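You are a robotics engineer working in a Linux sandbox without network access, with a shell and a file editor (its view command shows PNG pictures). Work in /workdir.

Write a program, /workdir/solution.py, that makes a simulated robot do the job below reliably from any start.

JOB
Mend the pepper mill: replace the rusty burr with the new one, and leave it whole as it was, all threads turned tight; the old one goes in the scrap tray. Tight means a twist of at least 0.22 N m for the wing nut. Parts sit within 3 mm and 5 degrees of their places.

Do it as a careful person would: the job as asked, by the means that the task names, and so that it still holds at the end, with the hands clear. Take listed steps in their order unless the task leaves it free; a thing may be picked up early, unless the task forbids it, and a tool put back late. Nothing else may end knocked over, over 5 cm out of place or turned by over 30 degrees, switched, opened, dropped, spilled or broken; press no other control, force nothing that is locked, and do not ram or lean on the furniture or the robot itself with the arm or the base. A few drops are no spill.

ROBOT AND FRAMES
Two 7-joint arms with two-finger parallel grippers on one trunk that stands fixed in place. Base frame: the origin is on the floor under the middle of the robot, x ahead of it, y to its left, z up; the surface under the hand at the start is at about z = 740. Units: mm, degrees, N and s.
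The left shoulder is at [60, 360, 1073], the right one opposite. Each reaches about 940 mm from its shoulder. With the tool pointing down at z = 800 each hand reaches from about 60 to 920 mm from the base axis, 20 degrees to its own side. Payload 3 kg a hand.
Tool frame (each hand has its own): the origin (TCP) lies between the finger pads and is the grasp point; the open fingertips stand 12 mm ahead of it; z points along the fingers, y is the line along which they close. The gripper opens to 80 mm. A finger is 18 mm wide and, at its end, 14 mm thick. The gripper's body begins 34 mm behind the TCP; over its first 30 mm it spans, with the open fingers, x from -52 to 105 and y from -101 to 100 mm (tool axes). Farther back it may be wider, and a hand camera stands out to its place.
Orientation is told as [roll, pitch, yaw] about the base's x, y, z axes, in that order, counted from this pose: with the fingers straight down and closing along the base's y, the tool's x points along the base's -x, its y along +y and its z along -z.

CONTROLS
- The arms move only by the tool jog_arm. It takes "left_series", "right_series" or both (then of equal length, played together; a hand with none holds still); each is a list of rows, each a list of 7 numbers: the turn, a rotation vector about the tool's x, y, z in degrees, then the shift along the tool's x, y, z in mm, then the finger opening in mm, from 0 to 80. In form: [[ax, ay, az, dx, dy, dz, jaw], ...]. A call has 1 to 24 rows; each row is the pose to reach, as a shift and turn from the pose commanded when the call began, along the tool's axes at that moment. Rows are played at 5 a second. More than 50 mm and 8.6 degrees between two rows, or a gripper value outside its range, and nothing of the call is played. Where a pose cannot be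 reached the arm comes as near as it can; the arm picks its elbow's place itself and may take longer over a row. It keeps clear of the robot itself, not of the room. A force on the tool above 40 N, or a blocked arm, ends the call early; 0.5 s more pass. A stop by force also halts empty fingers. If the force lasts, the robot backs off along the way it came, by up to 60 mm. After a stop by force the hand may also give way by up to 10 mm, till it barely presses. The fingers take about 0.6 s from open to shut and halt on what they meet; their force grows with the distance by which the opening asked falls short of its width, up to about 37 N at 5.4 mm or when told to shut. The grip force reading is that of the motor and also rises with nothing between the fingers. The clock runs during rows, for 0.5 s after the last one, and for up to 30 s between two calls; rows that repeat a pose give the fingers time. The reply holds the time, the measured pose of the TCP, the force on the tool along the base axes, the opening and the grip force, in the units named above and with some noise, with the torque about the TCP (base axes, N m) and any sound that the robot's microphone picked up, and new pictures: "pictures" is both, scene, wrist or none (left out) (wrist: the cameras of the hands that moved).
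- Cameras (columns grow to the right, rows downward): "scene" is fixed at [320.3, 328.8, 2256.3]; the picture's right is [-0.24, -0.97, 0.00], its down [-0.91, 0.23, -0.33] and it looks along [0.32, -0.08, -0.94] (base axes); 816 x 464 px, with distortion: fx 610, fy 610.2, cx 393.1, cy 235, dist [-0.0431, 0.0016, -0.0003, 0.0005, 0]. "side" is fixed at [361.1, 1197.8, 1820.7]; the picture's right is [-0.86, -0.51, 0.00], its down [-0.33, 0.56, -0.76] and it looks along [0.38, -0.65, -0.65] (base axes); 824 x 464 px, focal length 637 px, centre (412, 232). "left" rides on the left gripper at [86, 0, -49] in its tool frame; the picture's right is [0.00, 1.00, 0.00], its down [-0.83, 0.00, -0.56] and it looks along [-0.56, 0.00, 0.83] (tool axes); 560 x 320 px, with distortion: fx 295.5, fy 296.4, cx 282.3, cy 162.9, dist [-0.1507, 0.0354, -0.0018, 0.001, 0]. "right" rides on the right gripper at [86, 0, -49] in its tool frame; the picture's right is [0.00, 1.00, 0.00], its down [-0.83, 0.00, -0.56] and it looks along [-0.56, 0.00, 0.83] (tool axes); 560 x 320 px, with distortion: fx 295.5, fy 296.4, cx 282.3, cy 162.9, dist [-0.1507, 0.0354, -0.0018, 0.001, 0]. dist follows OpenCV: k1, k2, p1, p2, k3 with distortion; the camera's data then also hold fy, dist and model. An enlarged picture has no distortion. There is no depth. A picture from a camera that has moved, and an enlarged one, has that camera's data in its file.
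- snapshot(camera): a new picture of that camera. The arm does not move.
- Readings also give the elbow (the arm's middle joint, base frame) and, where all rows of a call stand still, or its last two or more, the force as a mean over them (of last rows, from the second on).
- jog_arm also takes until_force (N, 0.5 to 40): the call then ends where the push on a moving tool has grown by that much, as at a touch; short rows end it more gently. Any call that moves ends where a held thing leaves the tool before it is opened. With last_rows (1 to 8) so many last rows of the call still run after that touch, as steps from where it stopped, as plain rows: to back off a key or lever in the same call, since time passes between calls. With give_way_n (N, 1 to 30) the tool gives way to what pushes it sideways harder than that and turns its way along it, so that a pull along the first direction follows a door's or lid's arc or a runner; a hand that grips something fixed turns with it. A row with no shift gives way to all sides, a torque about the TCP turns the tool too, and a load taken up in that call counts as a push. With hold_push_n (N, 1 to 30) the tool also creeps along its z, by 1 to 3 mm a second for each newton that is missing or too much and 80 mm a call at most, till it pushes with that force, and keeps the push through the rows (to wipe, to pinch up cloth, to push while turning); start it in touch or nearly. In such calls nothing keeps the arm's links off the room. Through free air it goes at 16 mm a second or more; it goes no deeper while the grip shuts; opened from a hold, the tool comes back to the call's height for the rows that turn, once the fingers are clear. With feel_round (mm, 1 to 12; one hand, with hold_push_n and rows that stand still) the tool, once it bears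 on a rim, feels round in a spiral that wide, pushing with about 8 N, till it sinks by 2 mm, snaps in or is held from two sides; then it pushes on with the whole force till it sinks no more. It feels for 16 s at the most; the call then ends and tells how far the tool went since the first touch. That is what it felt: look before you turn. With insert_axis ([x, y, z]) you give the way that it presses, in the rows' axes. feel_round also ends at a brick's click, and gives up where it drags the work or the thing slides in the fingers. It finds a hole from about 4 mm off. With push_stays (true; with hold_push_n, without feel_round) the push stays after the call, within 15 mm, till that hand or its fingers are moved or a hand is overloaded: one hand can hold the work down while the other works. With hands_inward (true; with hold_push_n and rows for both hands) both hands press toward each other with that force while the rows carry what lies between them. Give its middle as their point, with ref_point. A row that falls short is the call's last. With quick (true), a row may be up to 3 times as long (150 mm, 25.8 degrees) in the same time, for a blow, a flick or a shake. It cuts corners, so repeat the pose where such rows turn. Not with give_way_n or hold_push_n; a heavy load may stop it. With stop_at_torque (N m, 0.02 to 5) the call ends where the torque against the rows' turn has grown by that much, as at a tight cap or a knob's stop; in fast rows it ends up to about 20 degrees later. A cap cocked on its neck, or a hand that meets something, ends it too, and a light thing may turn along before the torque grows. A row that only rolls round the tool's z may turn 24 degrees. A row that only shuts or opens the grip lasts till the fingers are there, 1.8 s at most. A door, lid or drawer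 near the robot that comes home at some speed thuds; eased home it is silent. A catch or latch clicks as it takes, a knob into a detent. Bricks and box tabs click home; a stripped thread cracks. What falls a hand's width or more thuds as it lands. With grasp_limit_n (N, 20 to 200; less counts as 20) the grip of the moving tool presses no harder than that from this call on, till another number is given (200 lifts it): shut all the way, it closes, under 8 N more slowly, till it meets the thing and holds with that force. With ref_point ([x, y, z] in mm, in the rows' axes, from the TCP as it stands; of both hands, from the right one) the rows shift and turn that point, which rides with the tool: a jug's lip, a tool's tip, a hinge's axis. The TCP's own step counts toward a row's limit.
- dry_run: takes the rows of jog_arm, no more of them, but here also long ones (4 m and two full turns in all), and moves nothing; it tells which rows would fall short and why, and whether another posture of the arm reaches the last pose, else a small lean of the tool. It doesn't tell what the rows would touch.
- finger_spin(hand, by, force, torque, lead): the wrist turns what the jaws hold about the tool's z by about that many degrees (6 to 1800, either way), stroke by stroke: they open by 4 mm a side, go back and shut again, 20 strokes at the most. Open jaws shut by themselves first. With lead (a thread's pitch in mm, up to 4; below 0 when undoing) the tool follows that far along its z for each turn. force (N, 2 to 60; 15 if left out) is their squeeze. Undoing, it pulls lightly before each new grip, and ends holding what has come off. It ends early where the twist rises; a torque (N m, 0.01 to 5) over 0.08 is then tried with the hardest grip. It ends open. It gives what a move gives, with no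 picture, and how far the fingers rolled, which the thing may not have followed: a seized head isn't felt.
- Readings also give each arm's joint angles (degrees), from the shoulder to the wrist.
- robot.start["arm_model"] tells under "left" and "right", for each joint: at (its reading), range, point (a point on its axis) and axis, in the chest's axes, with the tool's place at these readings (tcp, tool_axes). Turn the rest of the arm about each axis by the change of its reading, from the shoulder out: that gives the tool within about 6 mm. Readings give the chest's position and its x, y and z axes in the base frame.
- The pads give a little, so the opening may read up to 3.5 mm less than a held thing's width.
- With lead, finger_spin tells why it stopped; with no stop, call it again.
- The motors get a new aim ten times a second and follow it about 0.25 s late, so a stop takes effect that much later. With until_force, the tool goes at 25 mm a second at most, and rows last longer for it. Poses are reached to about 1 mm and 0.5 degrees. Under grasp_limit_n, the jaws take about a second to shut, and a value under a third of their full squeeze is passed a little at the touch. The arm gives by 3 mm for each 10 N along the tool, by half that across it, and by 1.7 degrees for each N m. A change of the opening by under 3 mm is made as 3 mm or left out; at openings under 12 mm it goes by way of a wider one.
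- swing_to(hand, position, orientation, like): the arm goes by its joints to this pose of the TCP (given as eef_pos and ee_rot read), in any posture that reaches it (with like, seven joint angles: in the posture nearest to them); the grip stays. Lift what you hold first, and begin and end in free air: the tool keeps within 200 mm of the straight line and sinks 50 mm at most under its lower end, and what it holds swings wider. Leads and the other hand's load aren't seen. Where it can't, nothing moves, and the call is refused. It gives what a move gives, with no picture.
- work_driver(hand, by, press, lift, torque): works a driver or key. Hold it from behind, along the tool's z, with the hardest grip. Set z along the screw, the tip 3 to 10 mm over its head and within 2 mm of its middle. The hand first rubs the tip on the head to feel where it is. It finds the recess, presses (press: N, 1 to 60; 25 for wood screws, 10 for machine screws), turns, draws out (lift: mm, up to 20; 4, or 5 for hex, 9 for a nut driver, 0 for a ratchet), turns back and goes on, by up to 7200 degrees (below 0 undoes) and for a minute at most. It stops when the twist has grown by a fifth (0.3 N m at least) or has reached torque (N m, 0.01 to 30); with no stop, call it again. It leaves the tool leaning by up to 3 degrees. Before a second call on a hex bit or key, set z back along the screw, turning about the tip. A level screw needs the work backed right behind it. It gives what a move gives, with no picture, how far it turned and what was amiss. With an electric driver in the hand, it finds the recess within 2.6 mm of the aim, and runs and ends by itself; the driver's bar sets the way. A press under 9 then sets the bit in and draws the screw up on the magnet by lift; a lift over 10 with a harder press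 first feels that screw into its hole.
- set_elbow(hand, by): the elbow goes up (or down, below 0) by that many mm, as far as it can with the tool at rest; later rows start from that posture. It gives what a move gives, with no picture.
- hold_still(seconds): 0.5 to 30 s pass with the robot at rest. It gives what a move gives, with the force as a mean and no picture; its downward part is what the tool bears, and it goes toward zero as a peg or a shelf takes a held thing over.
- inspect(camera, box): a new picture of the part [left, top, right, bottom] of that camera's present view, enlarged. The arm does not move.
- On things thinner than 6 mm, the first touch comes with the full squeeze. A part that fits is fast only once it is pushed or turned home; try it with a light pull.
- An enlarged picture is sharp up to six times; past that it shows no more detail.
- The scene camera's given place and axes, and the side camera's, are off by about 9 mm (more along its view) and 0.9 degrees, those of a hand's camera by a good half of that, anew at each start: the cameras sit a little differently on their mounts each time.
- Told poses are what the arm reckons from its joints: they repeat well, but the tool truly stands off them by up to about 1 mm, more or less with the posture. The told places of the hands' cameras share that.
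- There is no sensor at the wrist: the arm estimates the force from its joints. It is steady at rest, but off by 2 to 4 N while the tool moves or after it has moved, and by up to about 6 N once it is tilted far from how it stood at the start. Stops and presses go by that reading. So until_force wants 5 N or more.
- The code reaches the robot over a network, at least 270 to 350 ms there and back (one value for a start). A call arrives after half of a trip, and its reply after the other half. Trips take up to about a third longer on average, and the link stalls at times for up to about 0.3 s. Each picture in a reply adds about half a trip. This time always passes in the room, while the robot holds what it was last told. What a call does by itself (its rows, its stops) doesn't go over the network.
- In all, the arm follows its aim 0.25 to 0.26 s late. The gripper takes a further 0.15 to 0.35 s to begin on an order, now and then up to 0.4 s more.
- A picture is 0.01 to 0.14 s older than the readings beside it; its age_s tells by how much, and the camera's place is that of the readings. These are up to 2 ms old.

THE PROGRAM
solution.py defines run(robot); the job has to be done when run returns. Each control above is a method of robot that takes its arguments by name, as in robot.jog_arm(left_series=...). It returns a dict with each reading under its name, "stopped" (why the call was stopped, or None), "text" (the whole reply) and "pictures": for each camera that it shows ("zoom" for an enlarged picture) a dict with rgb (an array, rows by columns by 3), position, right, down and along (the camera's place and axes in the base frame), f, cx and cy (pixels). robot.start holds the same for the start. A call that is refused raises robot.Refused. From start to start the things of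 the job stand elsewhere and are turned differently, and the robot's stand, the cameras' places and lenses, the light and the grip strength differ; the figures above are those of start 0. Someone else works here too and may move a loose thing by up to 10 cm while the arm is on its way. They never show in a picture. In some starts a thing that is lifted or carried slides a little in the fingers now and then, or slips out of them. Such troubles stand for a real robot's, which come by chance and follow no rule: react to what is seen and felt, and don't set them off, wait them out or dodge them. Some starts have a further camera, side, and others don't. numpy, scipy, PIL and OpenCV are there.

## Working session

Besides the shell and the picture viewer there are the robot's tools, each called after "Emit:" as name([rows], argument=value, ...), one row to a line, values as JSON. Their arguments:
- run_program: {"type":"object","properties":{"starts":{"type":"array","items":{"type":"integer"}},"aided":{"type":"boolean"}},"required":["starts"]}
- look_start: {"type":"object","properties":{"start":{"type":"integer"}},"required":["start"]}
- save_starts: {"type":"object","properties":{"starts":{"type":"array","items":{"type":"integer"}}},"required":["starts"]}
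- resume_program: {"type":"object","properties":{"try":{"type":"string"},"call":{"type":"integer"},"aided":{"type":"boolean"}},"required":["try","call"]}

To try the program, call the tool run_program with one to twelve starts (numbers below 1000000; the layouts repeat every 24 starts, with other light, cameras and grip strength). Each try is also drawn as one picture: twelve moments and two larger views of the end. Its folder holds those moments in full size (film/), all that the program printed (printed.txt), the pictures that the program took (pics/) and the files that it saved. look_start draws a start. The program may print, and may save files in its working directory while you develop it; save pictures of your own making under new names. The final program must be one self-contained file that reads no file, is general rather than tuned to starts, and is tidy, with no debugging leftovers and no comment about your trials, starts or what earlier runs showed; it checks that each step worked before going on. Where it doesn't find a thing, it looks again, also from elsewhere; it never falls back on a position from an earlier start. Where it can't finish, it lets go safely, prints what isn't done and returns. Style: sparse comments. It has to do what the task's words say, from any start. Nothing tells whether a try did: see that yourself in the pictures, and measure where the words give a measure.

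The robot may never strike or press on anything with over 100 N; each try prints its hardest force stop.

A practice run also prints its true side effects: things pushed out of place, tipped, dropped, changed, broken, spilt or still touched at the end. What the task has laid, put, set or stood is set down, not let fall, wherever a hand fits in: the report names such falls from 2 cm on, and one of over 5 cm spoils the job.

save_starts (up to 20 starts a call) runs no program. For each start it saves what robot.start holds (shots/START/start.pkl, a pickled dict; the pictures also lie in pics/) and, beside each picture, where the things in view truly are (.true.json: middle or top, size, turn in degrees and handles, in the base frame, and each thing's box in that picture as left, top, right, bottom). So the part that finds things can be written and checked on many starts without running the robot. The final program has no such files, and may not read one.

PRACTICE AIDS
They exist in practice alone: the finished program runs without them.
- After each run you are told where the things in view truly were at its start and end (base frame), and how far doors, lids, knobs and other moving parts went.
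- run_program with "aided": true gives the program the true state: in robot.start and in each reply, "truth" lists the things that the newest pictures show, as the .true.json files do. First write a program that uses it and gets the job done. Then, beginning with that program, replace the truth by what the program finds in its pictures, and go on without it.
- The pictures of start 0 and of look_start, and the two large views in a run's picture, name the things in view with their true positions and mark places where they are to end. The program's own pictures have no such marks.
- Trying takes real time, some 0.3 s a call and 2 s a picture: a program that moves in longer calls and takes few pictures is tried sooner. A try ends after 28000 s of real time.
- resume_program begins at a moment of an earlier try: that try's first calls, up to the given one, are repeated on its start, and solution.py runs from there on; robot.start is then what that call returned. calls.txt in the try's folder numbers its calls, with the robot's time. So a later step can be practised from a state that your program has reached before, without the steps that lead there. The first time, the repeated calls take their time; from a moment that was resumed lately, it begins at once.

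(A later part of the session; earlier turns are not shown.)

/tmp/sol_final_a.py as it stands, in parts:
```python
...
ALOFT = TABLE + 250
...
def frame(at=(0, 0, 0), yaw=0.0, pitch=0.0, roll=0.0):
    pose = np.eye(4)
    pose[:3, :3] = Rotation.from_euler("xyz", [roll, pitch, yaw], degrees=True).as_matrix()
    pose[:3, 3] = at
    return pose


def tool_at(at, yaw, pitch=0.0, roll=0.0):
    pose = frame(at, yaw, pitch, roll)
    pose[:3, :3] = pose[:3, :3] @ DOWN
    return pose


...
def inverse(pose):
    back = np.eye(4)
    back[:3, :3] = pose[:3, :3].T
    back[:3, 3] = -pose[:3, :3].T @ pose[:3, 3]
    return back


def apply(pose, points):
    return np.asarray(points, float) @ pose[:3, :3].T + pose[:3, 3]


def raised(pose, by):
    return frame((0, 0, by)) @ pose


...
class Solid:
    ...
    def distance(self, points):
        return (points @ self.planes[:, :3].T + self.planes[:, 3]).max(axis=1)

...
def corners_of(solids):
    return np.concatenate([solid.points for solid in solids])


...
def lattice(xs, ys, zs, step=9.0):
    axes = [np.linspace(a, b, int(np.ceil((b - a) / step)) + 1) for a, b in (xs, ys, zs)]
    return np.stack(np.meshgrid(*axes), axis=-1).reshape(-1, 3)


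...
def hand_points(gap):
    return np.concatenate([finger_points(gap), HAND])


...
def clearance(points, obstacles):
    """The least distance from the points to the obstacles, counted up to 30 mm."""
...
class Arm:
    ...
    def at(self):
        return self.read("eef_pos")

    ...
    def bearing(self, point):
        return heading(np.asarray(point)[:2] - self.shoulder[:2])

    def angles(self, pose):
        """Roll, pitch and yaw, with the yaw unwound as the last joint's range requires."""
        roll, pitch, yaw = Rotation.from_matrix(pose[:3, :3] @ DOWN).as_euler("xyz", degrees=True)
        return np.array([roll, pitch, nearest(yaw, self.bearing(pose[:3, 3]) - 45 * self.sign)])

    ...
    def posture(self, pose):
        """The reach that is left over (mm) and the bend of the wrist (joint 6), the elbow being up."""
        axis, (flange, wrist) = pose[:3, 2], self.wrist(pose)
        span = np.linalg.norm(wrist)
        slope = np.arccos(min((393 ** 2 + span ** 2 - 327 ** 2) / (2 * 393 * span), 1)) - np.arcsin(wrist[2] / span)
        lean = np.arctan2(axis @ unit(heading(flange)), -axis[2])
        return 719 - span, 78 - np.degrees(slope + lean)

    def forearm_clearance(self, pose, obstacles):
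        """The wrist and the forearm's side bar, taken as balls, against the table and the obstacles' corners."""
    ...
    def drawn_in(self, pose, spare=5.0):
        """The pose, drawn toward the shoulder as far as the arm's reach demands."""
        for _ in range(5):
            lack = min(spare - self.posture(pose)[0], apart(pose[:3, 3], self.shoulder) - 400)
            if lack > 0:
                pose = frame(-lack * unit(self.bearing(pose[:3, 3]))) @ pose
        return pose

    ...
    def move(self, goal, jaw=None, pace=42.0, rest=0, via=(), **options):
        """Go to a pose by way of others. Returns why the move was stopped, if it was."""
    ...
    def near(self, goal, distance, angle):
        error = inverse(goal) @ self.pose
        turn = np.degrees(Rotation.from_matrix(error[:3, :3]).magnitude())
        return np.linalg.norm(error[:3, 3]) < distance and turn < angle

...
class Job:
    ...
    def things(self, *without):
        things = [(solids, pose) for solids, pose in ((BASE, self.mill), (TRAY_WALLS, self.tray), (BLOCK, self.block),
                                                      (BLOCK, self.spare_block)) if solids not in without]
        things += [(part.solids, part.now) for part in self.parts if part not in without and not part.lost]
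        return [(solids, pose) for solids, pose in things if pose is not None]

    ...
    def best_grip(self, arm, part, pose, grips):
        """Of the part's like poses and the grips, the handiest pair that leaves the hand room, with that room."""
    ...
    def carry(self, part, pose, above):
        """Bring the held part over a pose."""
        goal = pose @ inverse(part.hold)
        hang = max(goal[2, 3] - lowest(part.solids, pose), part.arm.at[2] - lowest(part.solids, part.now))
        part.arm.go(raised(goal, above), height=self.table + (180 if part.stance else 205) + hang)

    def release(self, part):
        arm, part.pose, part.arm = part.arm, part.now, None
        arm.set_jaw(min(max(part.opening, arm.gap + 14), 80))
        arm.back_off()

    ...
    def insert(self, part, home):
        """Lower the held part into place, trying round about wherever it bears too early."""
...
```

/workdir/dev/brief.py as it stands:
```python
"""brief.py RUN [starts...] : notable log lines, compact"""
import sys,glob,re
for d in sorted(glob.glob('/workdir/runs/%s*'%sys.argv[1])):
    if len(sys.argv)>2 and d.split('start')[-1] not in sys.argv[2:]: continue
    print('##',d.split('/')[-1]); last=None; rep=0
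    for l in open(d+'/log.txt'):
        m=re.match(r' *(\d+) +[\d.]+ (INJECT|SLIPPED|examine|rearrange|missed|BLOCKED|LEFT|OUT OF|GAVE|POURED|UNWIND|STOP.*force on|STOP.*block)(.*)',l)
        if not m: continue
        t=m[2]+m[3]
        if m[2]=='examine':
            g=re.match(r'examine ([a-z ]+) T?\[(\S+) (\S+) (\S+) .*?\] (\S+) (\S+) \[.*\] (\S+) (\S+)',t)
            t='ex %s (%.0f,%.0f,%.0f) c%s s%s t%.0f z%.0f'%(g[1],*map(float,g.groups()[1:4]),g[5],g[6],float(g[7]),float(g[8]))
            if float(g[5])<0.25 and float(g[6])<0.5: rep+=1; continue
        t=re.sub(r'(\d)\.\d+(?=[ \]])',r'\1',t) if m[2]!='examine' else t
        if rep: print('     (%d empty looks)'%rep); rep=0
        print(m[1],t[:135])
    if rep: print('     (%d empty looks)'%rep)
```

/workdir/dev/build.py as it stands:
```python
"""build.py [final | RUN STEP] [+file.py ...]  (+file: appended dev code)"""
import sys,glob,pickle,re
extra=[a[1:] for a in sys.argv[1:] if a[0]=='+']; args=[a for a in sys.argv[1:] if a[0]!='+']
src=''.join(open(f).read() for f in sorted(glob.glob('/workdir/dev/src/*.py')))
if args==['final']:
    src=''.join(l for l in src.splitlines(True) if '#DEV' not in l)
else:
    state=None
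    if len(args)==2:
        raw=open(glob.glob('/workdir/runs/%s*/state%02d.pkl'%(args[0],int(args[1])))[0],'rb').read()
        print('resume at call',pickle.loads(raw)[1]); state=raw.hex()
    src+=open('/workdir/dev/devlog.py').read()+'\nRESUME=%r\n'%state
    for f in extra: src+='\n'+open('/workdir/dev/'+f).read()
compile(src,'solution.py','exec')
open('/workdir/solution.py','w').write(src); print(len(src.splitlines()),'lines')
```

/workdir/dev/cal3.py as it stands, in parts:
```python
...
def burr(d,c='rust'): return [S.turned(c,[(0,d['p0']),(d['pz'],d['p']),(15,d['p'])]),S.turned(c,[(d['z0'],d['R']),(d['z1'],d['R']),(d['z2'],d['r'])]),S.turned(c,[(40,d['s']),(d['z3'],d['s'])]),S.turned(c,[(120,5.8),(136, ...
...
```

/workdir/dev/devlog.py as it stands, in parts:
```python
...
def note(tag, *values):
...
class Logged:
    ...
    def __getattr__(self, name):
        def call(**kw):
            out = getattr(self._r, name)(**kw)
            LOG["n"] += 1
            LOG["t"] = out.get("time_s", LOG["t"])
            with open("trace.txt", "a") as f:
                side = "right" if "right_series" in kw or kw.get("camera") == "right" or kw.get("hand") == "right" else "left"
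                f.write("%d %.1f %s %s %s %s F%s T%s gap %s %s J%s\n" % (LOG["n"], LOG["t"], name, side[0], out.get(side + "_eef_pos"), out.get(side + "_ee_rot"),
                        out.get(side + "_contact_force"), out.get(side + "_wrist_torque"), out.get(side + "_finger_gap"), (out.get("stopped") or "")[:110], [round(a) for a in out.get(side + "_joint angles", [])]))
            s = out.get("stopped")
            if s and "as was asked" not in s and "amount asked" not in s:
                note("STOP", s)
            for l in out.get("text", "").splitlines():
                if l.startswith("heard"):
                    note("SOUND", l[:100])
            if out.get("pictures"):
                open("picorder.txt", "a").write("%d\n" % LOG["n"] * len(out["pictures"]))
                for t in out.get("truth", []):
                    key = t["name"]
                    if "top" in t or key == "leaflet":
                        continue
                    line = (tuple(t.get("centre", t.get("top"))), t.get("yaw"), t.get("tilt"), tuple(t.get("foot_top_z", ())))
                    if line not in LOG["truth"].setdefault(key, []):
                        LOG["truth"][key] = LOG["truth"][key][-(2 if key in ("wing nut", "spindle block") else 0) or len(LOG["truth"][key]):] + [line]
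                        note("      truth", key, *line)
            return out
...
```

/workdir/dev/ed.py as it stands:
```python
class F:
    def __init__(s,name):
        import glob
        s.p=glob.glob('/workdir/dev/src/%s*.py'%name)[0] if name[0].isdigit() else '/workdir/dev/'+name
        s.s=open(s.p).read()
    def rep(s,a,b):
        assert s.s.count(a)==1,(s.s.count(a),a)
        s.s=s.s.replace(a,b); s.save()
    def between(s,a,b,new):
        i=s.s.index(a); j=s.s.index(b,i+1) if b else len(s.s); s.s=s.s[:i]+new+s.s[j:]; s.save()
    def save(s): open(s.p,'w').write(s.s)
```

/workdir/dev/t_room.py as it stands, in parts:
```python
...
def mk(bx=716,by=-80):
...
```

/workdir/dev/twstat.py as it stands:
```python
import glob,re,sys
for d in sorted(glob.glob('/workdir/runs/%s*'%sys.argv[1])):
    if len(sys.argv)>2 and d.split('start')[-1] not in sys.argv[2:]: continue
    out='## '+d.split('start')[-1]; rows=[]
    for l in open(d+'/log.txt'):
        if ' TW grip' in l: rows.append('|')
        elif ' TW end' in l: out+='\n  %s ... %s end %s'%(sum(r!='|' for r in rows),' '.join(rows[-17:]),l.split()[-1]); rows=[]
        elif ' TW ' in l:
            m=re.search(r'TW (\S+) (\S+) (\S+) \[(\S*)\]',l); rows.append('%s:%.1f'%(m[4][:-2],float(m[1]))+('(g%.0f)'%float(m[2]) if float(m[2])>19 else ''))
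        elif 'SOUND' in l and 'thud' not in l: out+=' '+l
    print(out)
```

View /tmp/edge.png

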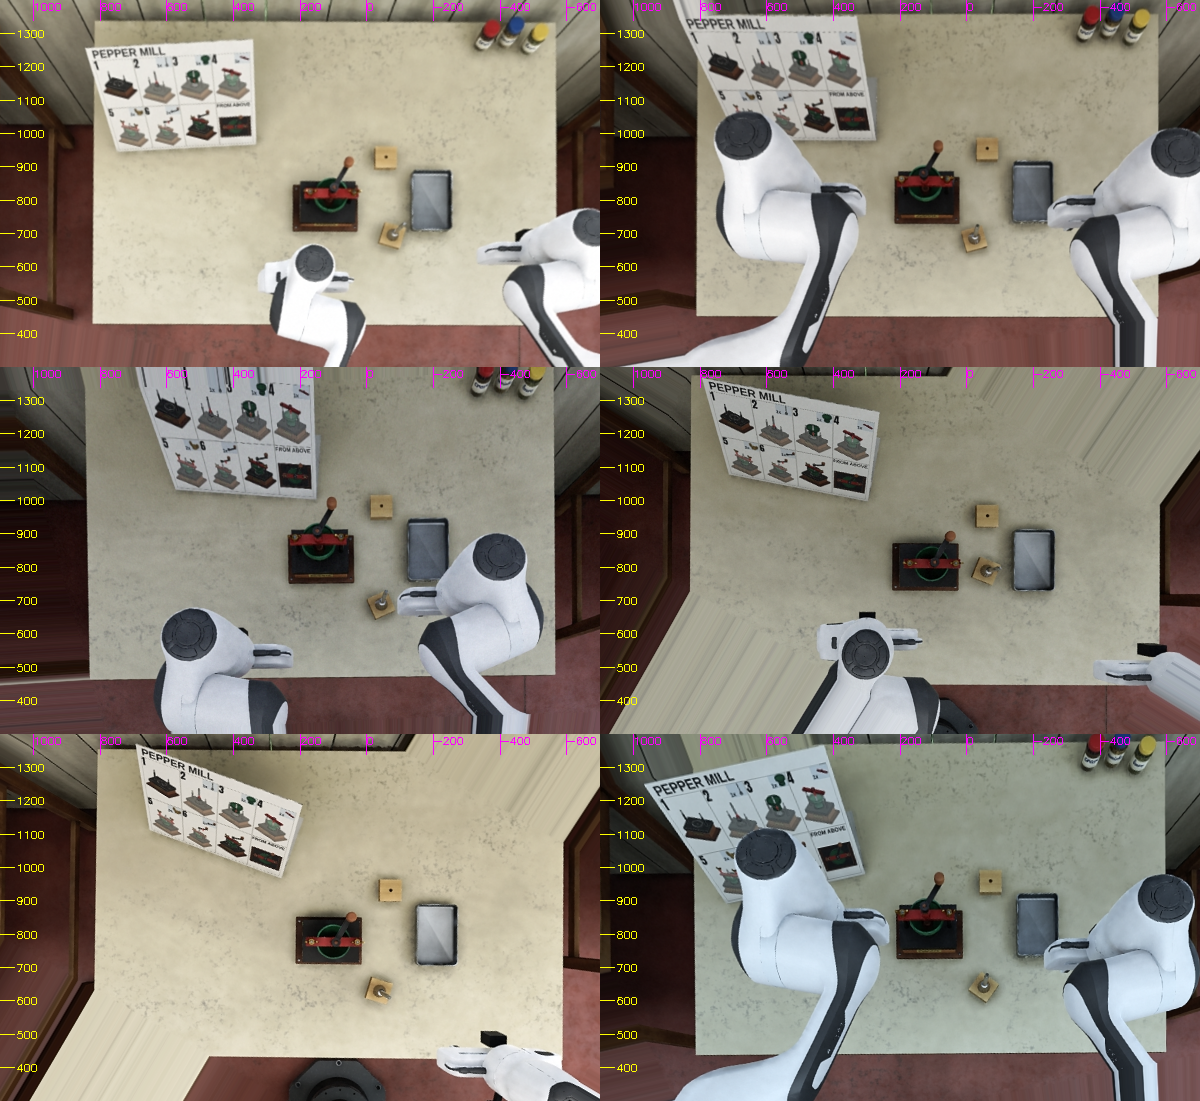

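```bash
cd /workdir && cp -r dev/src dev/src_v7 && python - <<'E'
import sys; sys.path.insert(0,'dev')
from ed import F
g=F('30')
g.between('''    def course(self, start, goal, pace):''','''        length = 20 *''','''    def between(self, start, goal, share):
        roll, pitch, yaw = (1 - share) * self.angles(start) + share * self.angles(goal)
        return tool_at((1 - share) * start[:3, 3] + share * goal[:3, 3], yaw, pitch, roll)

    def course(self, start, goal, pace):
        """The way between two poses, straight where the reach allows, in legs of rows that ease in and out."""
        def along(share):
            return self.drawn_in(self.between(start, goal, share), spare)

        turn, spare = self.angles(goal) - self.angles(start), min(5, self.posture(start)[0], self.posture(goal)[0])
''')
g.rep('''            ends = () if self.near(raised(goal, self.at[2] - goal[2, 3]), 25, 20) else (self.pose, goal)
''','''            ends = () if self.over(goal) else (self.pose, goal)
''')
g.rep('''    def go(self, goal,''','''    def over(self, goal):
        return self.near(raised(goal, self.at[2] - goal[2, 3]), 25, 20)

    def go(self, goal,''')
s=F('10')
s.between('def filling(solids):','HAND = ','''def box_points(solids, step):
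    corners = corners_of(solids)
    return lattice(*zip(corners.min(axis=0), corners.max(axis=0)), step)


def filling(solids):
    points = box_points(solids, 2.0)
    return points[np.any([solid.distance(points) < 0.5 for solid in solids], axis=0)]


''')
f=F('40')
f.between('''    def carry(self, part, pose, above):''','''    def release(self, part):''','''    def carry(self, part, pose, above):
        """Bring the held part over a pose, no higher than the things on its way demand."""
        def lifted(tool):
            bottom = apply(tool, bulk)[:, 2].min() - self.table
            for height in range(70, 206, 15):
                higher = arm.drawn_in(raised(tool, max(height - bottom, 0)))
                if min(clearance(apply(higher, bulk), known), arm.forearm_clearance(higher, known)) > 25:
                    break
            return higher

        arm, known, goal = part.arm, self.things(part), raised(pose @ inverse(part.hold), above)
        bulk = np.concatenate([hand_points(arm.gap), apply(part.hold, box_points(part.solids, 12.0))])
        if not arm.over(goal):
            way = [lifted(arm.between(arm.pose, goal, k / 15)) for k in range(16)]
            ridge = ConvexHull([*enumerate(tool[2, 3] for tool in way), (0, 0), (15, 0)]).vertices
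            note("way " + part.name, *[way[k][:3, 3].round() for k in sorted(ridge)[:-2]])  #DEV
            arm.move(way[-1], via=[way[k] for k in sorted(ridge)[:-3]])
        arm.go(goal, height=ALOFT + 60)

''')
E
python dev/build.py final && python dev/lint.py; cat dev/t_room.py | head -40; sed -n 1,30p dev/devlog.py
```

```text
1665 lines
undefined set()
long []
import sys,pickle,time; sys.path.insert(0,'/workdir/dev')
from viz import *; S=lib()
import numpy as np
S.note=lambda *a:None
class R:
    start=pickle.load(open('/workdir/shots/0/start.pkl','rb'))
    class Refused(Exception): pass
def mk(bx=716,by=-80):
    job=S.Job(R())
    job.mill=S.frame((800,120,740),-90); job.tray=S.frame((820,-195,740),0); job.block=S.frame((bx,by,740),10)
    places = ((0, 171), (-60, 142), (60, 142), (0, 132), (0, 68), (0, 53), (0, 53))
    for part,(x,z) in zip(job.parts,places):
        part.home=job.mill@S.frame((x,0,z)); part.pose=part.home
    job.crank.home=job.crank.pose=S.frame(job.crank.home[:3,3],-30)
    job.burr.pose=S.raised(job.block,5)
    return job
def show(job,part,pose=None,grips=None):
    arm=job.owner(part); t=time.time()
    p,g,room=job.best_grip(arm,part,part.pose if pose is None else pose,grips or part.grips)
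    tool=p@g
    print('%-11s room %6.1f tool'%(part.name,room),tool[:3,3].round(1),arm.angles(tool).round(0),np.round(arm.posture(tool)),'%.2fs'%(time.time()-t))
    return p,g
if __name__=='__main__':
    job=mk()
    park={0:(700,570),1:(640,470),2:(640,390),3:(630,250),4:(780,340)}
    for i,part in enumerate(job.parts[:5]):
        if part in job.nuts:
            for yaw in range(0,180,30):
                part.pose=S.frame(part.home[:3,3],yaw); show(job,part,grips=[S.raised(part.grips[0],2.7)]); show(job,part)
        p,g=show(job,part)
        arm=job.left
        spot=np.array([*park[i],740.])
        pose=S.tool_at((0,0,0),arm.bearing(spot)+part.turn,arm.angles(g)[1])@S.inverse(g)
        pose=S.frame(spot-pose[:3,3])@pose; part.pose=pose
        print('  parked',S.tilt_of(pose)); show(job,part)
    show(job,job.rusty); job.rusty.pose=S.frame((890,-195,757),0,-97)
    for bx,by in ((716,-80),(636,64),(788,-80),(636,-80),(660,20),(700,-30),(650,64)):
        job.block=S.frame((bx,by,740),10); job.burr.pose=S.raised(job.block,5)
        p,g=show(job,job.burr)
        print('   at mill:',end=' '); show(job,job.burr,job.burr.home,[g])


# ---------------------------------------------------------------- DEV ONLY
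import pickle, json, os, traceback
np.set_printoptions(precision=1, suppress=True, linewidth=220)
LOG = {"n": 0, "t": 0.0, "file": None, "truth": {}}


def _fmt(x):
    if isinstance(x, np.ndarray) and x.shape == (4, 4):
        flipped = x[2, 2] < 0
        r = Rotation.from_matrix(x[:3, :3] @ (DOWN if flipped else np.eye(3))).as_euler("xyz", degrees=True)
        return "%s[%.1f %.1f %.1f | %.1f %.1f %.1f]" % ("T" if flipped else "", *x[:3, 3], *r)
    if isinstance(x, (float, np.floating)):
        return "%.2f" % x
    return str(x)


def note(tag, *values):
    if LOG["file"] is None:
        LOG["file"] = open("log.txt", "w")
    LOG["file"].write("%4d %6.1f %s %s\n" % (LOG["n"], LOG["t"], tag, " ".join(_fmt(v) for v in values)))
    LOG["file"].flush()
    with open("notes.pkl", "ab") as f:
        pickle.dump((LOG["n"], tag, [str(v) if isinstance(v, Exception) else v for v in values]), f)


class Logged:
    def __init__(self, robot):
        self._r = robot
```

```bash
cd /workdir && python dev/build.py && cat > dev/t_way.py <<'E'
import sys,time; sys.path.insert(0,'/workdir/dev')
from t_room import *
def put(arm,pose):
    r=S.Rotation.from_matrix(pose[:3,:3]@S.DOWN).as_euler('xyz',degrees=True)
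    arm.reply=dict(arm.reply); arm.reply[arm.side+'_eef_pos']=pose[:3,3].tolist(); arm.reply[arm.side+'_ee_rot']=r.tolist()
def trial(job,part,a,b,grip,above,lift):
    arm=job.left; part.arm=arm; part.hold=S.inverse(grip); put(arm,S.raised(a@grip,lift)); arm.reply['left_finger_gap']=part.width
    got=[]
    def move(goal,via=(),**k):
        stops=[arm.pose,*via,goal]; got.extend(stops)
        poses=[p for s,e in zip(stops,stops[1:]) for leg in arm.course(s,e,8) for p in leg]
        rows=sum(len(leg) for s,e in zip(stops,stops[1:]) for leg in arm.course(s,e,42))
        bulk=np.concatenate([S.hand_points(part.width),S.apply(part.hold,S.filling(part.solids)[::7])])
        n0=len([p for leg in arm.course(stops[0],stops[1],8) for p in leg])
        print('   rows',rows,'least',round(min(S.clearance(S.apply(p,bulk),job.things(part)) for p in poses[n0:]),1),'bend',round(min(arm.posture(p)[1] for p in poses)))
        put(arm,goal)
    arm.move=move; arm.go=lambda *a,**k:None
    print(part.name); t=time.time(); job.carry(part,b,above)
    print('   ',' '.join(str((p@part.hold)[:3,3].round().astype(int)) for p in got))
    part.arm=None; part.pose=b
for bx,by in ((664,42),(788,-50)):
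    job=mk(bx,by)
    park={0:(668,551),1:(640,470),2:(640,390),3:(630,250),4:(780,305)}; G={}
    for i,part in enumerate(job.parts[:5]):
        p,g,_=job.best_grip(job.left,part,part.pose,part.grips)
        spot=np.array([*park[i],740.])
        pose=S.tool_at((0,0,0),job.left.bearing(spot)+part.turn,job.left.angles(g)[1],job.left.angles(g)[0])@S.inverse(g)
        pose=S.frame(spot-pose[:3,3])@pose; G[i]=(p,g,pose)
        trial(job,part,p,pose,g,40,part.rise)
    job.rusty.pose=S.frame((890,-195,757),0,-97)
    p,g,_=job.best_grip(job.left,job.burr,job.burr.pose,job.burr.grips); h,_,_=job.best_grip(job.left,job.burr,job.burr.home,[g])
    trial(job,job.burr,p,h,g,33,25)
    for i in (4,3,2,1,0):
        p,g,pose=G[i]; part=job.parts[i]; trial(job,part,pose,p,g,part.rise+3,25)
E
time python dev/t_way.py
```

```text
1792 lines
crank
   rows 16 least 15.4 bend 38
    [800 120 941] [800 120 945] [791 149 945] [765 235 930] [668 551 810]
wing nut
   rows 18 least 30.0 bend 33
    [800 180 902] [800 180 930] [779 219 930] [640 470 810]
wing nut
   rows 17 least 16.0 bend 32
    [800  60 902] [799  60 930] [789  82 945] [757 148 945] [640 390 810]
bridge
   rows 12 least 16.0 bend 33
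    [800 120 938] [800 120 945] [766 146 945] [675 215 870] [630 250 810]
hopper
   rows 12 least 16.0 bend 3
    [800 120 940] [800 120 945] [792 194 945] [787 243 930] [780 305 810]
new burr
   rows 11 least 30.0 bend 9
    [664  42 770] [664  42 810] [764  99 930] [782 110 930] [800 120 840]
hopper
   rows 14 least 16.0 bend -1
    [780 305 765] [780 305 810] [787 243 930] [792 194 945] [800 120 945]
bridge
   rows 14 least 16.0 bend 29
    [630 250 765] [630 250 810] [675 215 870] [766 146 945] [800 120 945]
wing nut
   rows 19 least 16.0 bend 28
    [640 390 765] [640 390 810] [757 148 945] [789  82 945] [799  60 930]
wing nut
   rows 20 least 30.0 bend 29
    [640 470 765] [640 470 810] [779 219 930] [800 180 930]
crank
   rows 18 least 15.4 bend 34
    [668 551 765] [668 551 810] [765 235 930] [791 149 945] [800 120 945]
crank
   rows 16 least 15.4 bend 38
    [800 120 941] [800 120 945] [791 149 945] [765 235 930] [668 551 810]
wing nut
   rows 18 least 30.0 bend 33
    [800 180 902] [800 180 930] [779 219 930] [640 470 810]
wing nut
   rows 17 least 16.0 bend 32
    [800  60 902] [799  60 930] [789  82 945] [757 148 945] [640 390 810]
bridge
   rows 12 least 16.0 bend 33
    [800 120 938] [800 120 945] [766 146 945] [675 215 870] [630 250 810]
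hopper
   rows 12 least 16.0 bend 3
    [800 120 940] [800 120 945] [792 194 945] [787 243 930] [780 305 810]
new burr
   rows 14 least 29.9 bend 27
    [788 -50 770] [788 -50 810] [793  18 930] [799 109 930] [800 120 840]
hopper
   rows 14 least 16.0 bend -1
    [780 305 765] [780 305 810] [787 243 930] [792 194 945] [800 120 945]
bridge
   rows 14 least 16.0 bend 29
    [630 250 765] [630 250 810] [675 215 870] [766 146 945] [800 120 945]
wing nut
   rows 19 least 16.0 bend 28
    [640 390 765] [640 390 810] [757 148 945] [789  82 945] [799  60 930]
wing nut
   rows 20 least 30.0 bend 29
    [640 470 765] [640 470 810] [779 219 930] [800 180 930]
crank
   rows 18 least 15.4 bend 34
    [668 551 765] [668 551 810] [765 235 930] [791 149 945] [800 120 945]
real	0m13.748s
user	0m15.255s
sys	0m0.255s
```

Emit:
run_program(starts=[7,22,54,56,60,63,65,66,49,50,2,4], aided=true)

```text
start 7: the program ran to its end; ended at 876 s after 319 calls; force stops 0; side effects: none; picture: runs/054_start7/film.png
truly, at the start (base frame, mm): burr middle [661.0, -56.0, 813.0], turned -67.0 degrees; green hopper middle [800.0, 120.0, 840.0], turned -90.0 degrees; red bridge middle [800.0, 120.0, 883.0], turned -90.0 degrees; crank middle [833.0, 101.0, 927.0], turned -30.0 degrees; wing nut middle [800.0, 180.0, 892.0], turned -90.0 degrees; wing nut middle [800.0, 60.0, 892.0], turned -90.0 degrees; rusty burr middle [800.0, 120.0, 861.0], turned -90.0 degrees; scrap tray top [820.0, -195.0, 744.0], turned -90.0 degrees; spindle block middle [661.0, -56.0, 750.0], turned -67.0 degrees; scrap tray middle [820.0, -195.0, 754.0], turned -90.0 degrees
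truly, at the end (base frame, mm): burr middle [840.0, 57.0, 819.0], turned 177.0 degrees; green hopper middle [780.0, 367.0, 772.0], turned -78.0 degrees; red bridge middle [590.0, 250.0, 751.0], turned -92.0 degrees; crank middle [691.0, 277.0, 757.0], turned -12.0 degrees; wing nut middle [640.0, 470.0, 750.0], turned 18.0 degrees; wing nut middle [640.0, 390.0, 750.0], turned 8.0 degrees; rusty burr middle [819.0, -196.0, 757.0], turned 91.0 degrees; scrap tray top [820.0, -195.0, 744.0], turned -90.0 degrees
Stopped: the new burr lies where no hand can take it. Not done: put in the new burr; put on the hopper; put on the bridge; screw on the first wing nut; screw on the second wing nut; put on the crank.

start 22: the program ran to its end; ended at 1301 s after 528 calls; force stops 0; side effects: none; picture: runs/054_start22/film.png
truly, at the start (base frame, mm): burr middle [636.0, -21.0, 813.0], turned -88.0 degrees; green hopper middle [800.0, 120.0, 840.0], turned -90.0 degrees; red bridge middle [800.0, 120.0, 883.0], turned -90.0 degrees; crank middle [833.0, 101.0, 927.0], turned -30.0 degrees; wing nut middle [800.0, 180.0, 892.0], turned -90.0 degrees; wing nut middle [800.0, 60.0, 892.0], turned -90.0 degrees; rusty burr middle [800.0, 120.0, 861.0], turned -90.0 degrees; scrap tray top [820.0, -195.0, 744.0], turned -90.0 degrees
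truly, at the end (base frame, mm): burr middle [800.0, 119.0, 861.0], turned -89.0 degrees; green hopper middle [801.0, 120.0, 840.0], turned -80.0 degrees; red bridge middle [801.0, 119.0, 883.0], turned 90.0 degrees; crank middle [834.0, 101.0, 927.0], turned -29.0 degrees; wing nut middle [800.0, 180.0, 893.0], turned 87.0 degrees; wing nut middle [800.0, 60.0, 892.0], turned -121.0 degrees; rusty burr middle [818.0, -193.0, 757.0], turned 90.0 degrees; scrap tray top [820.0, -195.0, 744.0], turned -90.0 degrees
The mill is mended.

start 54: the program ran to its end; ended at 1347 s after 676 calls; force stops 0; side effects: none; picture: runs/054_start54/film.png
truly, at the start (base frame, mm): burr middle [671.0, -23.0, 813.0], turned -85.0 degrees; green hopper middle [800.0, 120.0, 840.0], turned -90.0 degrees; red bridge middle [800.0, 120.0, 883.0], turned -90.0 degrees; crank middle [833.0, 101.0, 927.0], turned -30.0 degrees; wing nut middle [800.0, 180.0, 892.0], turned -90.0 degrees; wing nut middle [800.0, 60.0, 892.0], turned -90.0 degrees; rusty burr middle [800.0, 120.0, 861.0], turned -90.0 degrees; scrap tray top [820.0, -195.0, 744.0], turned -90.0 degrees; spindle block middle [671.0, -23.0, 750.0], turned -85.0 degrees
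truly, at the end (base frame, mm): burr middle [800.0, 119.0, 861.0], turned -88.0 degrees; green hopper middle [800.0, 119.0, 840.0], turned -98.0 degrees; red bridge middle [801.0, 119.0, 883.0], turned 90.0 degrees; crank middle [834.0, 101.0, 927.0], turned -28.0 degrees; wing nut middle [800.0, 180.0, 893.0], turned 107.0 degrees; wing nut middle [800.0, 60.0, 892.0], turned 108.0 degrees; rusty burr middle [820.0, -199.0, 757.0], turned 92.0 degrees; scrap tray top [820.0, -195.0, 744.0], turned -90.0 degrees
The mill is mended.

start 56: the program ran to its end; ended at 1248 s after 581 calls; force stops 0; side effects: none; picture: runs/054_start56/film.png
truly, at the start (base frame, mm): burr middle [700.0, -9.0, 813.0], turned -122.0 degrees; green hopper middle [800.0, 120.0, 840.0], turned -90.0 degrees; red bridge middle [800.0, 120.0, 883.0], turned -90.0 degrees; crank middle [833.0, 101.0, 927.0], turned -30.0 degrees; wing nut middle [800.0, 180.0, 892.0], turned -90.0 degrees; wing nut middle [800.0, 60.0, 892.0], turned -90.0 degrees; rusty burr middle [800.0, 120.0, 861.0], turned -90.0 degrees; scrap tray top [820.0, -195.0, 744.0], turned -90.0 degrees
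truly, at the end (base frame, mm): burr middle [801.0, 119.0, 861.0], turned -148.0 degrees; green hopper middle [800.0, 120.0, 840.0], turned -94.0 degrees; red bridge middle [801.0, 119.0, 883.0], turned -90.0 degrees; crank middle [835.0, 101.0, 927.0], turned -28.0 degrees; wing nut middle [800.0, 180.0, 893.0], turned 84.0 degrees; wing nut middle [800.0, 60.0, 892.0], turned 166.0 degrees; rusty burr middle [820.0, -199.0, 757.0], turned 92.0 degrees; scrap tray top [820.0, -195.0, 744.0], turned -90.0 degrees
The mill is mended.

start 60: the program ran to its end; ended at 1245 s after 580 calls; force stops 0; side effects: none; picture: runs/054_start60/film.png
truly, at the start (base frame, mm): burr middle [788.0, -50.0, 813.0], turned -59.0 degrees; green hopper middle [800.0, 120.0, 840.0], turned -90.0 degrees; red bridge middle [800.0, 120.0, 883.0], turned -90.0 degrees; crank middle [833.0, 101.0, 927.0], turned -30.0 degrees; wing nut middle [800.0, 180.0, 892.0], turned -90.0 degrees; wing nut middle [800.0, 60.0, 892.0], turned -90.0 degrees; rusty burr middle [800.0, 120.0, 861.0], turned -90.0 degrees; scrap tray top [820.0, -195.0, 744.0], turned -90.0 degrees
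truly, at the end (base frame, mm): burr middle [800.0, 120.0, 861.0], turned -28.0 degrees; green hopper middle [801.0, 119.0, 840.0], turned -92.0 degrees; red bridge middle [801.0, 119.0, 883.0], turned -90.0 degrees; crank middle [834.0, 101.0, 927.0], turned -28.0 degrees; wing nut middle [800.0, 180.0, 893.0], turned 62.0 degrees; wing nut middle [800.0, 60.0, 892.0], turned 175.0 degrees; rusty burr middle [821.0, -193.0, 757.0], turned 91.0 degrees; scrap tray top [820.0, -195.0, 744.0], turned -90.0 degrees
The mill is mended.

start 63: the program ran to its end; ended at 1425 s after 607 calls; force stops 0; side effects: none; picture: runs/054_start63/film.png
truly, at the start (base frame, mm): burr middle [637.0, 38.0, 813.0], turned -96.0 degrees; green hopper middle [800.0, 120.0, 840.0], turned -90.0 degrees; red bridge middle [800.0, 120.0, 883.0], turned -90.0 degrees; crank middle [833.0, 101.0, 927.0], turned -30.0 degrees; wing nut middle [800.0, 180.0, 892.0], turned -90.0 degrees; wing nut middle [800.0, 60.0, 892.0], turned -90.0 degrees; rusty burr middle [800.0, 120.0, 861.0], turned -90.0 degrees; scrap tray top [820.0, -195.0, 744.0], turned -90.0 degrees; scrap tray middle [820.0, -195.0, 754.0], turned -90.0 degrees
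truly, at the end (base frame, mm): burr middle [800.0, 120.0, 861.0], turned -89.0 degrees; green hopper middle [801.0, 120.0, 840.0], turned -141.0 degrees; red bridge middle [801.0, 119.0, 883.0], turned -90.0 degrees; crank middle [834.0, 101.0, 927.0], turned -30.0 degrees; wing nut middle [800.0, 180.0, 893.0], turned 87.0 degrees; wing nut middle [800.0, 60.0, 892.0], turned 37.0 degrees; rusty burr middle [820.0, -193.0, 757.0], turned 89.0 degrees; scrap tray top [820.0, -195.0, 744.0], turned -90.0 degrees
The mill is mended.

start 65: the program ran to its end; ended at 1142 s after 480 calls; force stops 0; side effects: none; picture: runs/054_start65/film.png
truly, at the start (base frame, mm): burr middle [666.0, 15.0, 813.0], turned -66.0 degrees; green hopper middle [800.0, 120.0, 840.0], turned -90.0 degrees; red bridge middle [800.0, 120.0, 883.0], turned -90.0 degrees; crank middle [833.0, 101.0, 927.0], turned -30.0 degrees; wing nut middle [800.0, 180.0, 892.0], turned -90.0 degrees; wing nut middle [800.0, 60.0, 892.0], turned -90.0 degrees; rusty burr middle [800.0, 120.0, 861.0], turned -90.0 degrees; scrap tray top [820.0, -195.0, 744.0], turned -90.0 degrees; spindle block middle [666.0, 15.0, 750.0], turned -66.0 degrees; scrap tray middle [820.0, -195.0, 754.0], turned -90.0 degrees
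truly, at the end (base frame, mm): burr middle [800.0, 120.0, 861.0], turned -88.0 degrees; green hopper middle [800.0, 119.0, 840.0], turned -99.0 degrees; red bridge middle [801.0, 119.0, 883.0], turned -90.0 degrees; crank middle [834.0, 102.0, 927.0], turned -28.0 degrees; wing nut middle [800.0, 180.0, 893.0], turned 87.0 degrees; wing nut middle [800.0, 60.0, 892.0], turned -147.0 degrees; rusty burr middle [817.0, -199.0, 757.0], turned 91.0 degrees; scrap tray top [820.0, -195.0, 744.0], turned -90.0 degrees
The mill is mended.

start 66: the program ran to its end; ended at 1305 s after 538 calls; force stops 0; side effects: none; picture: runs/054_start66/film.png
truly, at the start (base frame, mm): burr middle [669.0, -46.0, 813.0], turned -98.0 degrees; green hopper middle [800.0, 120.0, 840.0], turned -90.0 degrees; red bridge middle [800.0, 120.0, 883.0], turned -90.0 degrees; crank middle [833.0, 101.0, 927.0], turned -30.0 degrees; wing nut middle [800.0, 180.0, 892.0], turned -90.0 degrees; wing nut middle [800.0, 60.0, 892.0], turned -90.0 degrees; rusty burr middle [800.0, 120.0, 861.0], turned -90.0 degrees; scrap tray top [820.0, -195.0, 744.0], turned -90.0 degrees; scrap tray middle [820.0, -195.0, 754.0], turned -90.0 degrees; spindle block middle [669.0, -46.0, 750.0], turned -98.0 degrees
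truly, at the end (base frame, mm): burr middle [800.0, 120.0, 861.0], turned -89.0 degrees; green hopper middle [801.0, 120.0, 840.0], turned -95.0 degrees; red bridge middle [801.0, 120.0, 883.0], turned -90.0 degrees; crank middle [834.0, 101.0, 927.0], turned -29.0 degrees; wing nut middle [800.0, 180.0, 893.0], turned 84.0 degrees; wing nut middle [800.0, 60.0, 892.0], turned -126.0 degrees; rusty burr middle [818.0, -193.0, 757.0], turned 91.0 degrees; scrap tray top [820.0, -195.0, 744.0], turned -90.0 degrees
The mill is mended.

start 49: the program ran to its end; ended at 1431 s after 608 calls; force stops 0; side effects: none; picture: runs/054_start49/film.png
truly, at the start (base frame, mm): burr middle [701.0, -22.0, 813.0], turned -99.0 degrees; green hopper middle [800.0, 120.0, 840.0], turned -90.0 degrees; red bridge middle [800.0, 120.0, 883.0], turned -90.0 degrees; crank middle [833.0, 101.0, 927.0], turned -30.0 degrees; wing nut middle [800.0, 180.0, 892.0], turned -90.0 degrees; wing nut middle [800.0, 60.0, 892.0], turned -90.0 degrees; rusty burr middle [800.0, 120.0, 861.0], turned -90.0 degrees; scrap tray top [820.0, -195.0, 744.0], turned -90.0 degrees; scrap tray middle [820.0, -195.0, 754.0], turned -90.0 degrees; spindle block middle [701.0, -22.0, 750.0], turned -99.0 degrees
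truly, at the end (base frame, mm): burr middle [800.0, 120.0, 861.0], turned -91.0 degrees; green hopper middle [801.0, 119.0, 840.0], turned -163.0 degrees; red bridge middle [801.0, 119.0, 883.0], turned -90.0 degrees; crank middle [833.0, 100.0, 927.0], turned -31.0 degrees; wing nut middle [800.0, 180.0, 893.0], turned 85.0 degrees; wing nut middle [800.0, 60.0, 892.0], turned -152.0 degrees; rusty burr middle [819.0, -193.0, 757.0], turned 91.0 degrees; scrap tray top [820.0, -195.0, 744.0], turned -90.0 degrees
The mill is mended.

start 50: the program ran to its end; ended at 1110 s after 472 calls; force stops 0; side effects: none; picture: runs/054_start50/film.png
truly, at the start (base frame, mm): burr middle [637.0, -27.0, 813.0], turned -95.0 degrees; green hopper middle [800.0, 120.0, 840.0], turned -90.0 degrees; red bridge middle [800.0, 120.0, 883.0], turned -90.0 degrees; crank middle [833.0, 101.0, 927.0], turned -30.0 degrees; wing nut middle [800.0, 180.0, 892.0], turned -90.0 degrees; wing nut middle [800.0, 60.0, 892.0], turned -90.0 degrees; rusty burr middle [800.0, 120.0, 861.0], turned -90.0 degrees; scrap tray top [820.0, -195.0, 744.0], turned -90.0 degrees; scrap tray middle [820.0, -195.0, 754.0], turned -90.0 degrees; spindle block middle [637.0, -27.0, 750.0], turned -95.0 degrees
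truly, at the end (base frame, mm): burr middle [800.0, 120.0, 861.0], turned -87.0 degrees; green hopper middle [800.0, 119.0, 840.0], turned -94.0 degrees; red bridge middle [801.0, 119.0, 883.0], turned -90.0 degrees; crank middle [834.0, 102.0, 927.0], turned -27.0 degrees; wing nut middle [800.0, 180.0, 893.0], turned 84.0 degrees; wing nut middle [800.0, 60.0, 892.0], turned -146.0 degrees; rusty burr middle [819.0, -199.0, 757.0], turned 91.0 degrees; scrap tray top [820.0, -195.0, 744.0], turned -90.0 degrees
The mill is mended.

start 2: the program ran to its end; ended at 1110 s after 473 calls; force stops 0; side effects: none; picture: runs/054_start2/film.png
truly, at the start (base frame, mm): burr middle [637.0, -27.0, 813.0], turned -95.0 degrees; green hopper middle [800.0, 120.0, 840.0], turned -90.0 degrees; red bridge middle [800.0, 120.0, 883.0], turned -90.0 degrees; crank middle [833.0, 101.0, 927.0], turned -30.0 degrees; wing nut middle [800.0, 180.0, 892.0], turned -90.0 degrees; wing nut middle [800.0, 60.0, 892.0], turned -90.0 degrees; rusty burr middle [800.0, 120.0, 861.0], turned -90.0 degrees; scrap tray top [820.0, -195.0, 744.0], turned -90.0 degrees; spindle block middle [637.0, -27.0, 750.0], turned -95.0 degrees
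truly, at the end (base frame, mm): burr middle [800.0, 120.0, 861.0], turned -90.0 degrees; green hopper middle [801.0, 119.0, 840.0], turned -94.0 degrees; red bridge middle [801.0, 120.0, 883.0], turned -90.0 degrees; crank middle [834.0, 101.0, 927.0], turned -30.0 degrees; wing nut middle [800.0, 180.0, 893.0], turned 62.0 degrees; wing nut middle [800.0, 60.0, 892.0], turned -113.0 degrees; rusty burr middle [820.0, -196.0, 757.0], turned 91.0 degrees; scrap tray top [820.0, -195.0, 744.0], turned -90.0 degrees
The mill is mended.

start 4: the program ran to its end; ended at 1216 s after 560 calls; force stops 0; side effects: none; picture: runs/054_start4/film.png
truly, at the start (base frame, mm): burr middle [662.0, -29.0, 813.0], turned -118.0 degrees; green hopper middle [800.0, 120.0, 840.0], turned -90.0 degrees; red bridge middle [800.0, 120.0, 883.0], turned -90.0 degrees; crank middle [833.0, 101.0, 927.0], turned -30.0 degrees; wing nut middle [800.0, 180.0, 892.0], turned -90.0 degrees; wing nut middle [800.0, 60.0, 892.0], turned -90.0 degrees; rusty burr middle [800.0, 120.0, 861.0], turned -90.0 degrees; scrap tray top [820.0, -195.0, 744.0], turned -90.0 degrees; spindle block middle [662.0, -29.0, 750.0], turned -118.0 degrees; scrap tray middle [820.0, -195.0, 754.0], turned -90.0 degrees
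truly, at the end (base frame, mm): burr middle [800.0, 120.0, 861.0], turned -147.0 degrees; green hopper middle [801.0, 120.0, 840.0], turned -97.0 degrees; red bridge middle [801.0, 119.0, 883.0], turned -90.0 degrees; crank middle [835.0, 102.0, 927.0], turned -27.0 degrees; wing nut middle [800.0, 180.0, 893.0], turned 61.0 degrees; wing nut middle [800.0, 60.0, 892.0], turned -179.0 degrees; rusty burr middle [819.0, -195.0, 757.0], turned 91.0 degrees; scrap tray top [820.0, -195.0, 744.0], turned -90.0 degrees
The mill is mended.
```

```bash
cd /workdir; python dev/twstat.py 054 54 63 56; python dev/brief.py 054 | cut -c1-170 | head -100;  awk '$1>=235' runs/054_start7/log.txt | cut -c1-200 | head -70
```

```text
## 54
  22 ... 149:1.0 145:1.0 141:1.1 138:1.2 134:1.2 131:1.2 127:1.3 126:1.3 124:1.4(g19) | 121:1.4(g20) 118:1.4(g20) 114:1.4(g21) 111:1.6(g21) 107:1.7(g21) 106:1.7(g22) 105:2.2(g25) end 34.7
  77 ... 162:1.3(g20) 158:1.2(g20) 155:1.3(g20) 151:1.5(g20) 147:1.4(g20) 144:1.4(g21) 140:1.4(g21) 136:1.4(g21) 133:1.5(g21) | 129:1.5(g21) 126:1.5(g22) 122:1.6(g22) 118:1.4(g22) 114:1.4(g22) 111:1.6(g22) 107:1.4(g23) end 34.3
## 56
  21 ... -149:0.6 -153:0.6 -157:0.7 -160:0.8 -164:1.0 -168:0.6 -171:0.7 -175:0.9 -178:0.9 178:1.1 174:1.0 171:1.0 167:1.2 165:1.5 165:1.6 165:2.0(g21) 165:2.4(g23) end 36.1
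  39 ... 131:1.1 127:1.1 | 123:1.3 119:1.3 116:1.5 112:1.2 108:1.5 105:1.3 101:1.6 98:1.5 94:1.3 90:1.2 86:1.5 84:1.8(g19) 84:1.9(g21) 84:2.5(g24) end 35.9
## 63
  6 ... | | | | 38:0.4 36:0.7 36:1.4 36:1.6 36:1.8(g20) 36:2.1(g23) end 35.8
  37 ... 128:0.7 124:0.7 | 121:0.8 117:0.8 113:0.7 109:0.9 105:0.8 101:0.9 97:0.8 94:0.8 90:0.8 86:1.1 86:1.6 86:1.6(g20) 86:2.0(g22) 86:2.3(g25) end 36.0
## 054_start2
## 054_start22
40 SLIPPED crank [705 431 854 | 0 0 11]
50 ex crank (656,366,750) c0.76 s0.93 t90 z738
173 ex hopper (801,118,807) c0.83 s0.88 t0 z807
262 ex hopper (640,168,737) c0.87 s1.00 t0 z737
464 rearrange crank [655 365 751 | 89 -0 30] left T[734 377 754 | 0 40 -59] 25 T[0 0 0 | 0 -40 0]
493 ex crank (666,560,737) c0.77 s0.97 t1 z737
## 054_start4
## 054_start49
243 SLIPPED hopper [779 302 811 | 0 0 -75]
252 ex hopper (711,292,767) c0.92 s0.98 t70 z741
252 rearrange hopper [710 292 766 | -49 57 -41] left T[764 263 805 | -15 15 -20] 7 T[-1 -44 56 | 27 -41 -18]
282 ex hopper (780,403,741) c0.88 s1.00 t0 z741
337 SLIPPED wing nut [715 232 903 | 0 0 43]
347 ex wing nut (698,261,740) c0.71 s0.92 t0 z740
347 rearrange wing nut [698 261 740 | 0 0 14] left T[698 261 761 | 0 0 -75] 36 T[0 0 0 | 0 0 0]
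377 ex wing nut (639,388,740) c0.70 s0.92 t0 z740
570 SLIPPED crank [668 545 813 | 0 0 27]
580 ex crank (649,542,741) c0.75 s0.97 t0 z741
## 054_start50
## 054_start54
43 SLIPPED crank [732 334 892 | 0 0 -0]
53 ex crank (665,299,741) c0.81 s0.97 t0 z741
136 SLIPPED wing nut [789 81 944 | -0 0 73]
143 ex wing nut (800,59,890) c0.71 s0.82 t1 z889
## 054_start56
## 054_start60
544 SLIPPED crank [765 235 930 | 0 0 -14]
554 ex crank (707,280,741) c0.77 s0.95 t1 z741
## 054_start63
86 SLIPPED wing nut [716 328 876 | 0 0 51]
96 ex wing nut (625,396,753) c0.86 s0.93 t122 z741
154 SLIPPED bridge [630 248 780 | 0 -0 -91]
163 ex bridge (632,246,741) c0.83 s0.99 t4 z740
244 SLIPPED hopper [780 298 819 | 0 -0 -75]
253 ex hopper (727,298,765) c0.93 s1.00 t70 z739
253 rearrange hopper [726 297 767 | -49 57 -46] left T[777 265 805 | -16 15 -25] 7 T[-1 -44 56 | 27 -41 -18]
283 ex hopper (781,423,740) c0.88 s1.00 t0 z740
411 rearrange wing nut T[625 396 753 | -58 0 -143] left T[618 406 756 | 0 -32 -53] 36 T[0 -0 -0 | 0 52 0]
440 ex wing nut (644,461,740) c0.77 s0.97 t0 z740
## 054_start65
86 SLIPPED wing nut [645 457 816 | -0 -0 23]
96 ex wing nut (667,416,741) c0.76 s0.99 t0 z741
265 ex bridge (539,246,740) c0.83 s0.98 t0 z740
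## 054_start66
372 SLIPPED wing nut [726 311 886 | 0 0 57]
382 ex wing nut (700,356,738) c0.74 s0.95 t1 z738
468 SLIPPED crank [754 267 918 | 0 -0 -10]
478 ex crank (690,328,751) c0.75 s0.94 t73 z739
478 rearrange crank [689 327 752 | 72 3 15] left T[766 327 760 | 3 -16 104] 25 T[-0 0 -0 | -0 56 -0]
507 ex crank (734,584,740) c0.75 s0.94 t0 z740
## 054_start7
43 SLIPPED crank [737 317 899 | -0 -0 -3]
53 ex crank (654,285,741) c0.79 s0.97 t0 z741
218 SLIPPED new burr [801 117 854 | -0 -0 -10]
     (12 empty looks)
317 ex new burr (875,133,768) c0.17 s0.53 t71 z755
317 OUT OF REACH <run_path>.OutOfReach: the new burr lies where no hand can take it
317 OUT OF REACH <run_path>.OutOfReach: the new burr lies where no hand can take it
317 OUT OF REACH <run_path>.OutOfReach: the new burr lies where no hand can take it
317 GAVE UP Traceback (most recent call last):
 239  615.1 examine new burr [650.0 -30.6 740.4 | 11.4 -0.2 120.2] 0.06 0.20 [675.2 -22.4 760.4] 11.40 740.04
 247  636.9 examine new burr T[826.5 183.7 958.3 | -9.7 -15.4 65.5] 0.16 0.31 [766.1 178.6 830.1] 161.87 827.41
 253  655.0 examine new burr T[851.0 14.5 811.5 | -42.0 -63.2 123.4] 0.07 0.41 [878.6 134.9 758.2] 109.56 760.95
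 261  677.4 examine new burr [848.7 13.9 829.3 | 89.1 -75.1 -162.7] 0.09 0.24 [825.1 111.2 830.8] 89.78 810.31
 268  698.9 examine new burr T[793.9 -56.4 924.9 | -0.4 -23.0 -128.2] 0.07 0.23 [ 815.9 -123.9  762.4] 156.99 797.66
 279  733.5 examine new burr T[824.4 10.6 930.5 | 5.6 14.6 -135.8] 0.17 0.24 [850.7   3.5 760.5] 164.35 798.12
 286  754.0 examine new burr T[829.4 350.4 768.7 | 86.4 3.8 123.1] 0.06 0.23 [812.7 333.5 759.5] 93.63 748.63
 294  776.6 examine new burr [884.0 44.6 882.2 | -72.4 -28.7 11.0] 0.16 0.22 [889.1  87.1 758.5] 74.65 867.93
 301  796.4 examine new burr T[720.7 238.8 898.8 | 9.2 17.3 -55.9] 0.21 0.29 [685.7 295.4 759.6] 160.47 768.85
 309  818.0 examine new burr [798.4 319.5 751.9 | -45.5 -3.5 43.4] 0.07 0.29 [783.1 405.2 758.1] 45.56 748.81
 317  840.0 examine new burr [875.3 132.7 768.0 | -70.6 -0.9 170.2] 0.17 0.53 [903.1  22.9 755.8] 70.57 755.07
 317  840.0 grip new burr [875.3 132.7 768.0 | -70.6 -0.9 170.2] -inf
 317  840.0 OUT OF REACH <run_path>.OutOfReach: the new burr lies where no hand can take it
 317  840.0 ===== 1 take off the crank
 317  840.0 ===== 2 take off the first wing nut
 317  840.0 ===== 3 take off the second wing nut
 317  840.0 ===== 4 take off the bridge
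 317  840.0 ===== 5 take off the hopper
 317  840.0 ===== 6 clear the base
 317  840.0 ===== 7 lay the rusty burr in the tray
 317  840.0 ===== 8 put in the new burr
 317  840.0 grip new burr [875.3 132.7 768.0 | -70.6 -0.9 170.2] -inf
 317  840.0 OUT OF REACH <run_path>.OutOfReach: the new burr lies where no hand can take it
 317  840.0 ===== 1 take off the crank
 317  840.0 ===== 2 take off the first wing nut
 317  840.0 ===== 3 take off the second wing nut
 317  840.0 ===== 4 take off the bridge
 317  840.0 ===== 5 take off the hopper
 317  840.0 ===== 6 clear the base
 317  840.0 ===== 7 lay the rusty burr in the tray
 317  840.0 ===== 8 put in the new burr
 317  840.0 grip new burr [875.3 132.7 768.0 | -70.6 -0.9 170.2] -inf
 317  840.0 OUT OF REACH <run_path>.OutOfReach: the new burr lies where no hand can take it
 317  840.0 GAVE UP Traceback (most recent call last):
  File "solution.py", line 1698, in run
    job.mend()
    ~~~~~~~~^^
  File "solution.py", line 1668, in mend
    action(*parts)
    ~~~~~~^^^^^^^^
  File "solution.py", line 1518, in put_on
    self.handle(part, self.mount)
    ~~~~~~~~~~~^^^^^^^^^^^^^^^^^^
  File "solution.py", line 1354, in handle
    self.take(part)
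    ~~~~~~~~~^^^^^^
  File "solution.py", line 1160, in take
    self.set_free(part)
    ~~~~~~~~~~~~~^^^^^^
  File "solution.py", line 1229, in set_free
    raise OutOfReach(f"the {part.name} lies where no hand can take it")
<run_path>.OutOfReach: the new burr lies where no hand can take it
```

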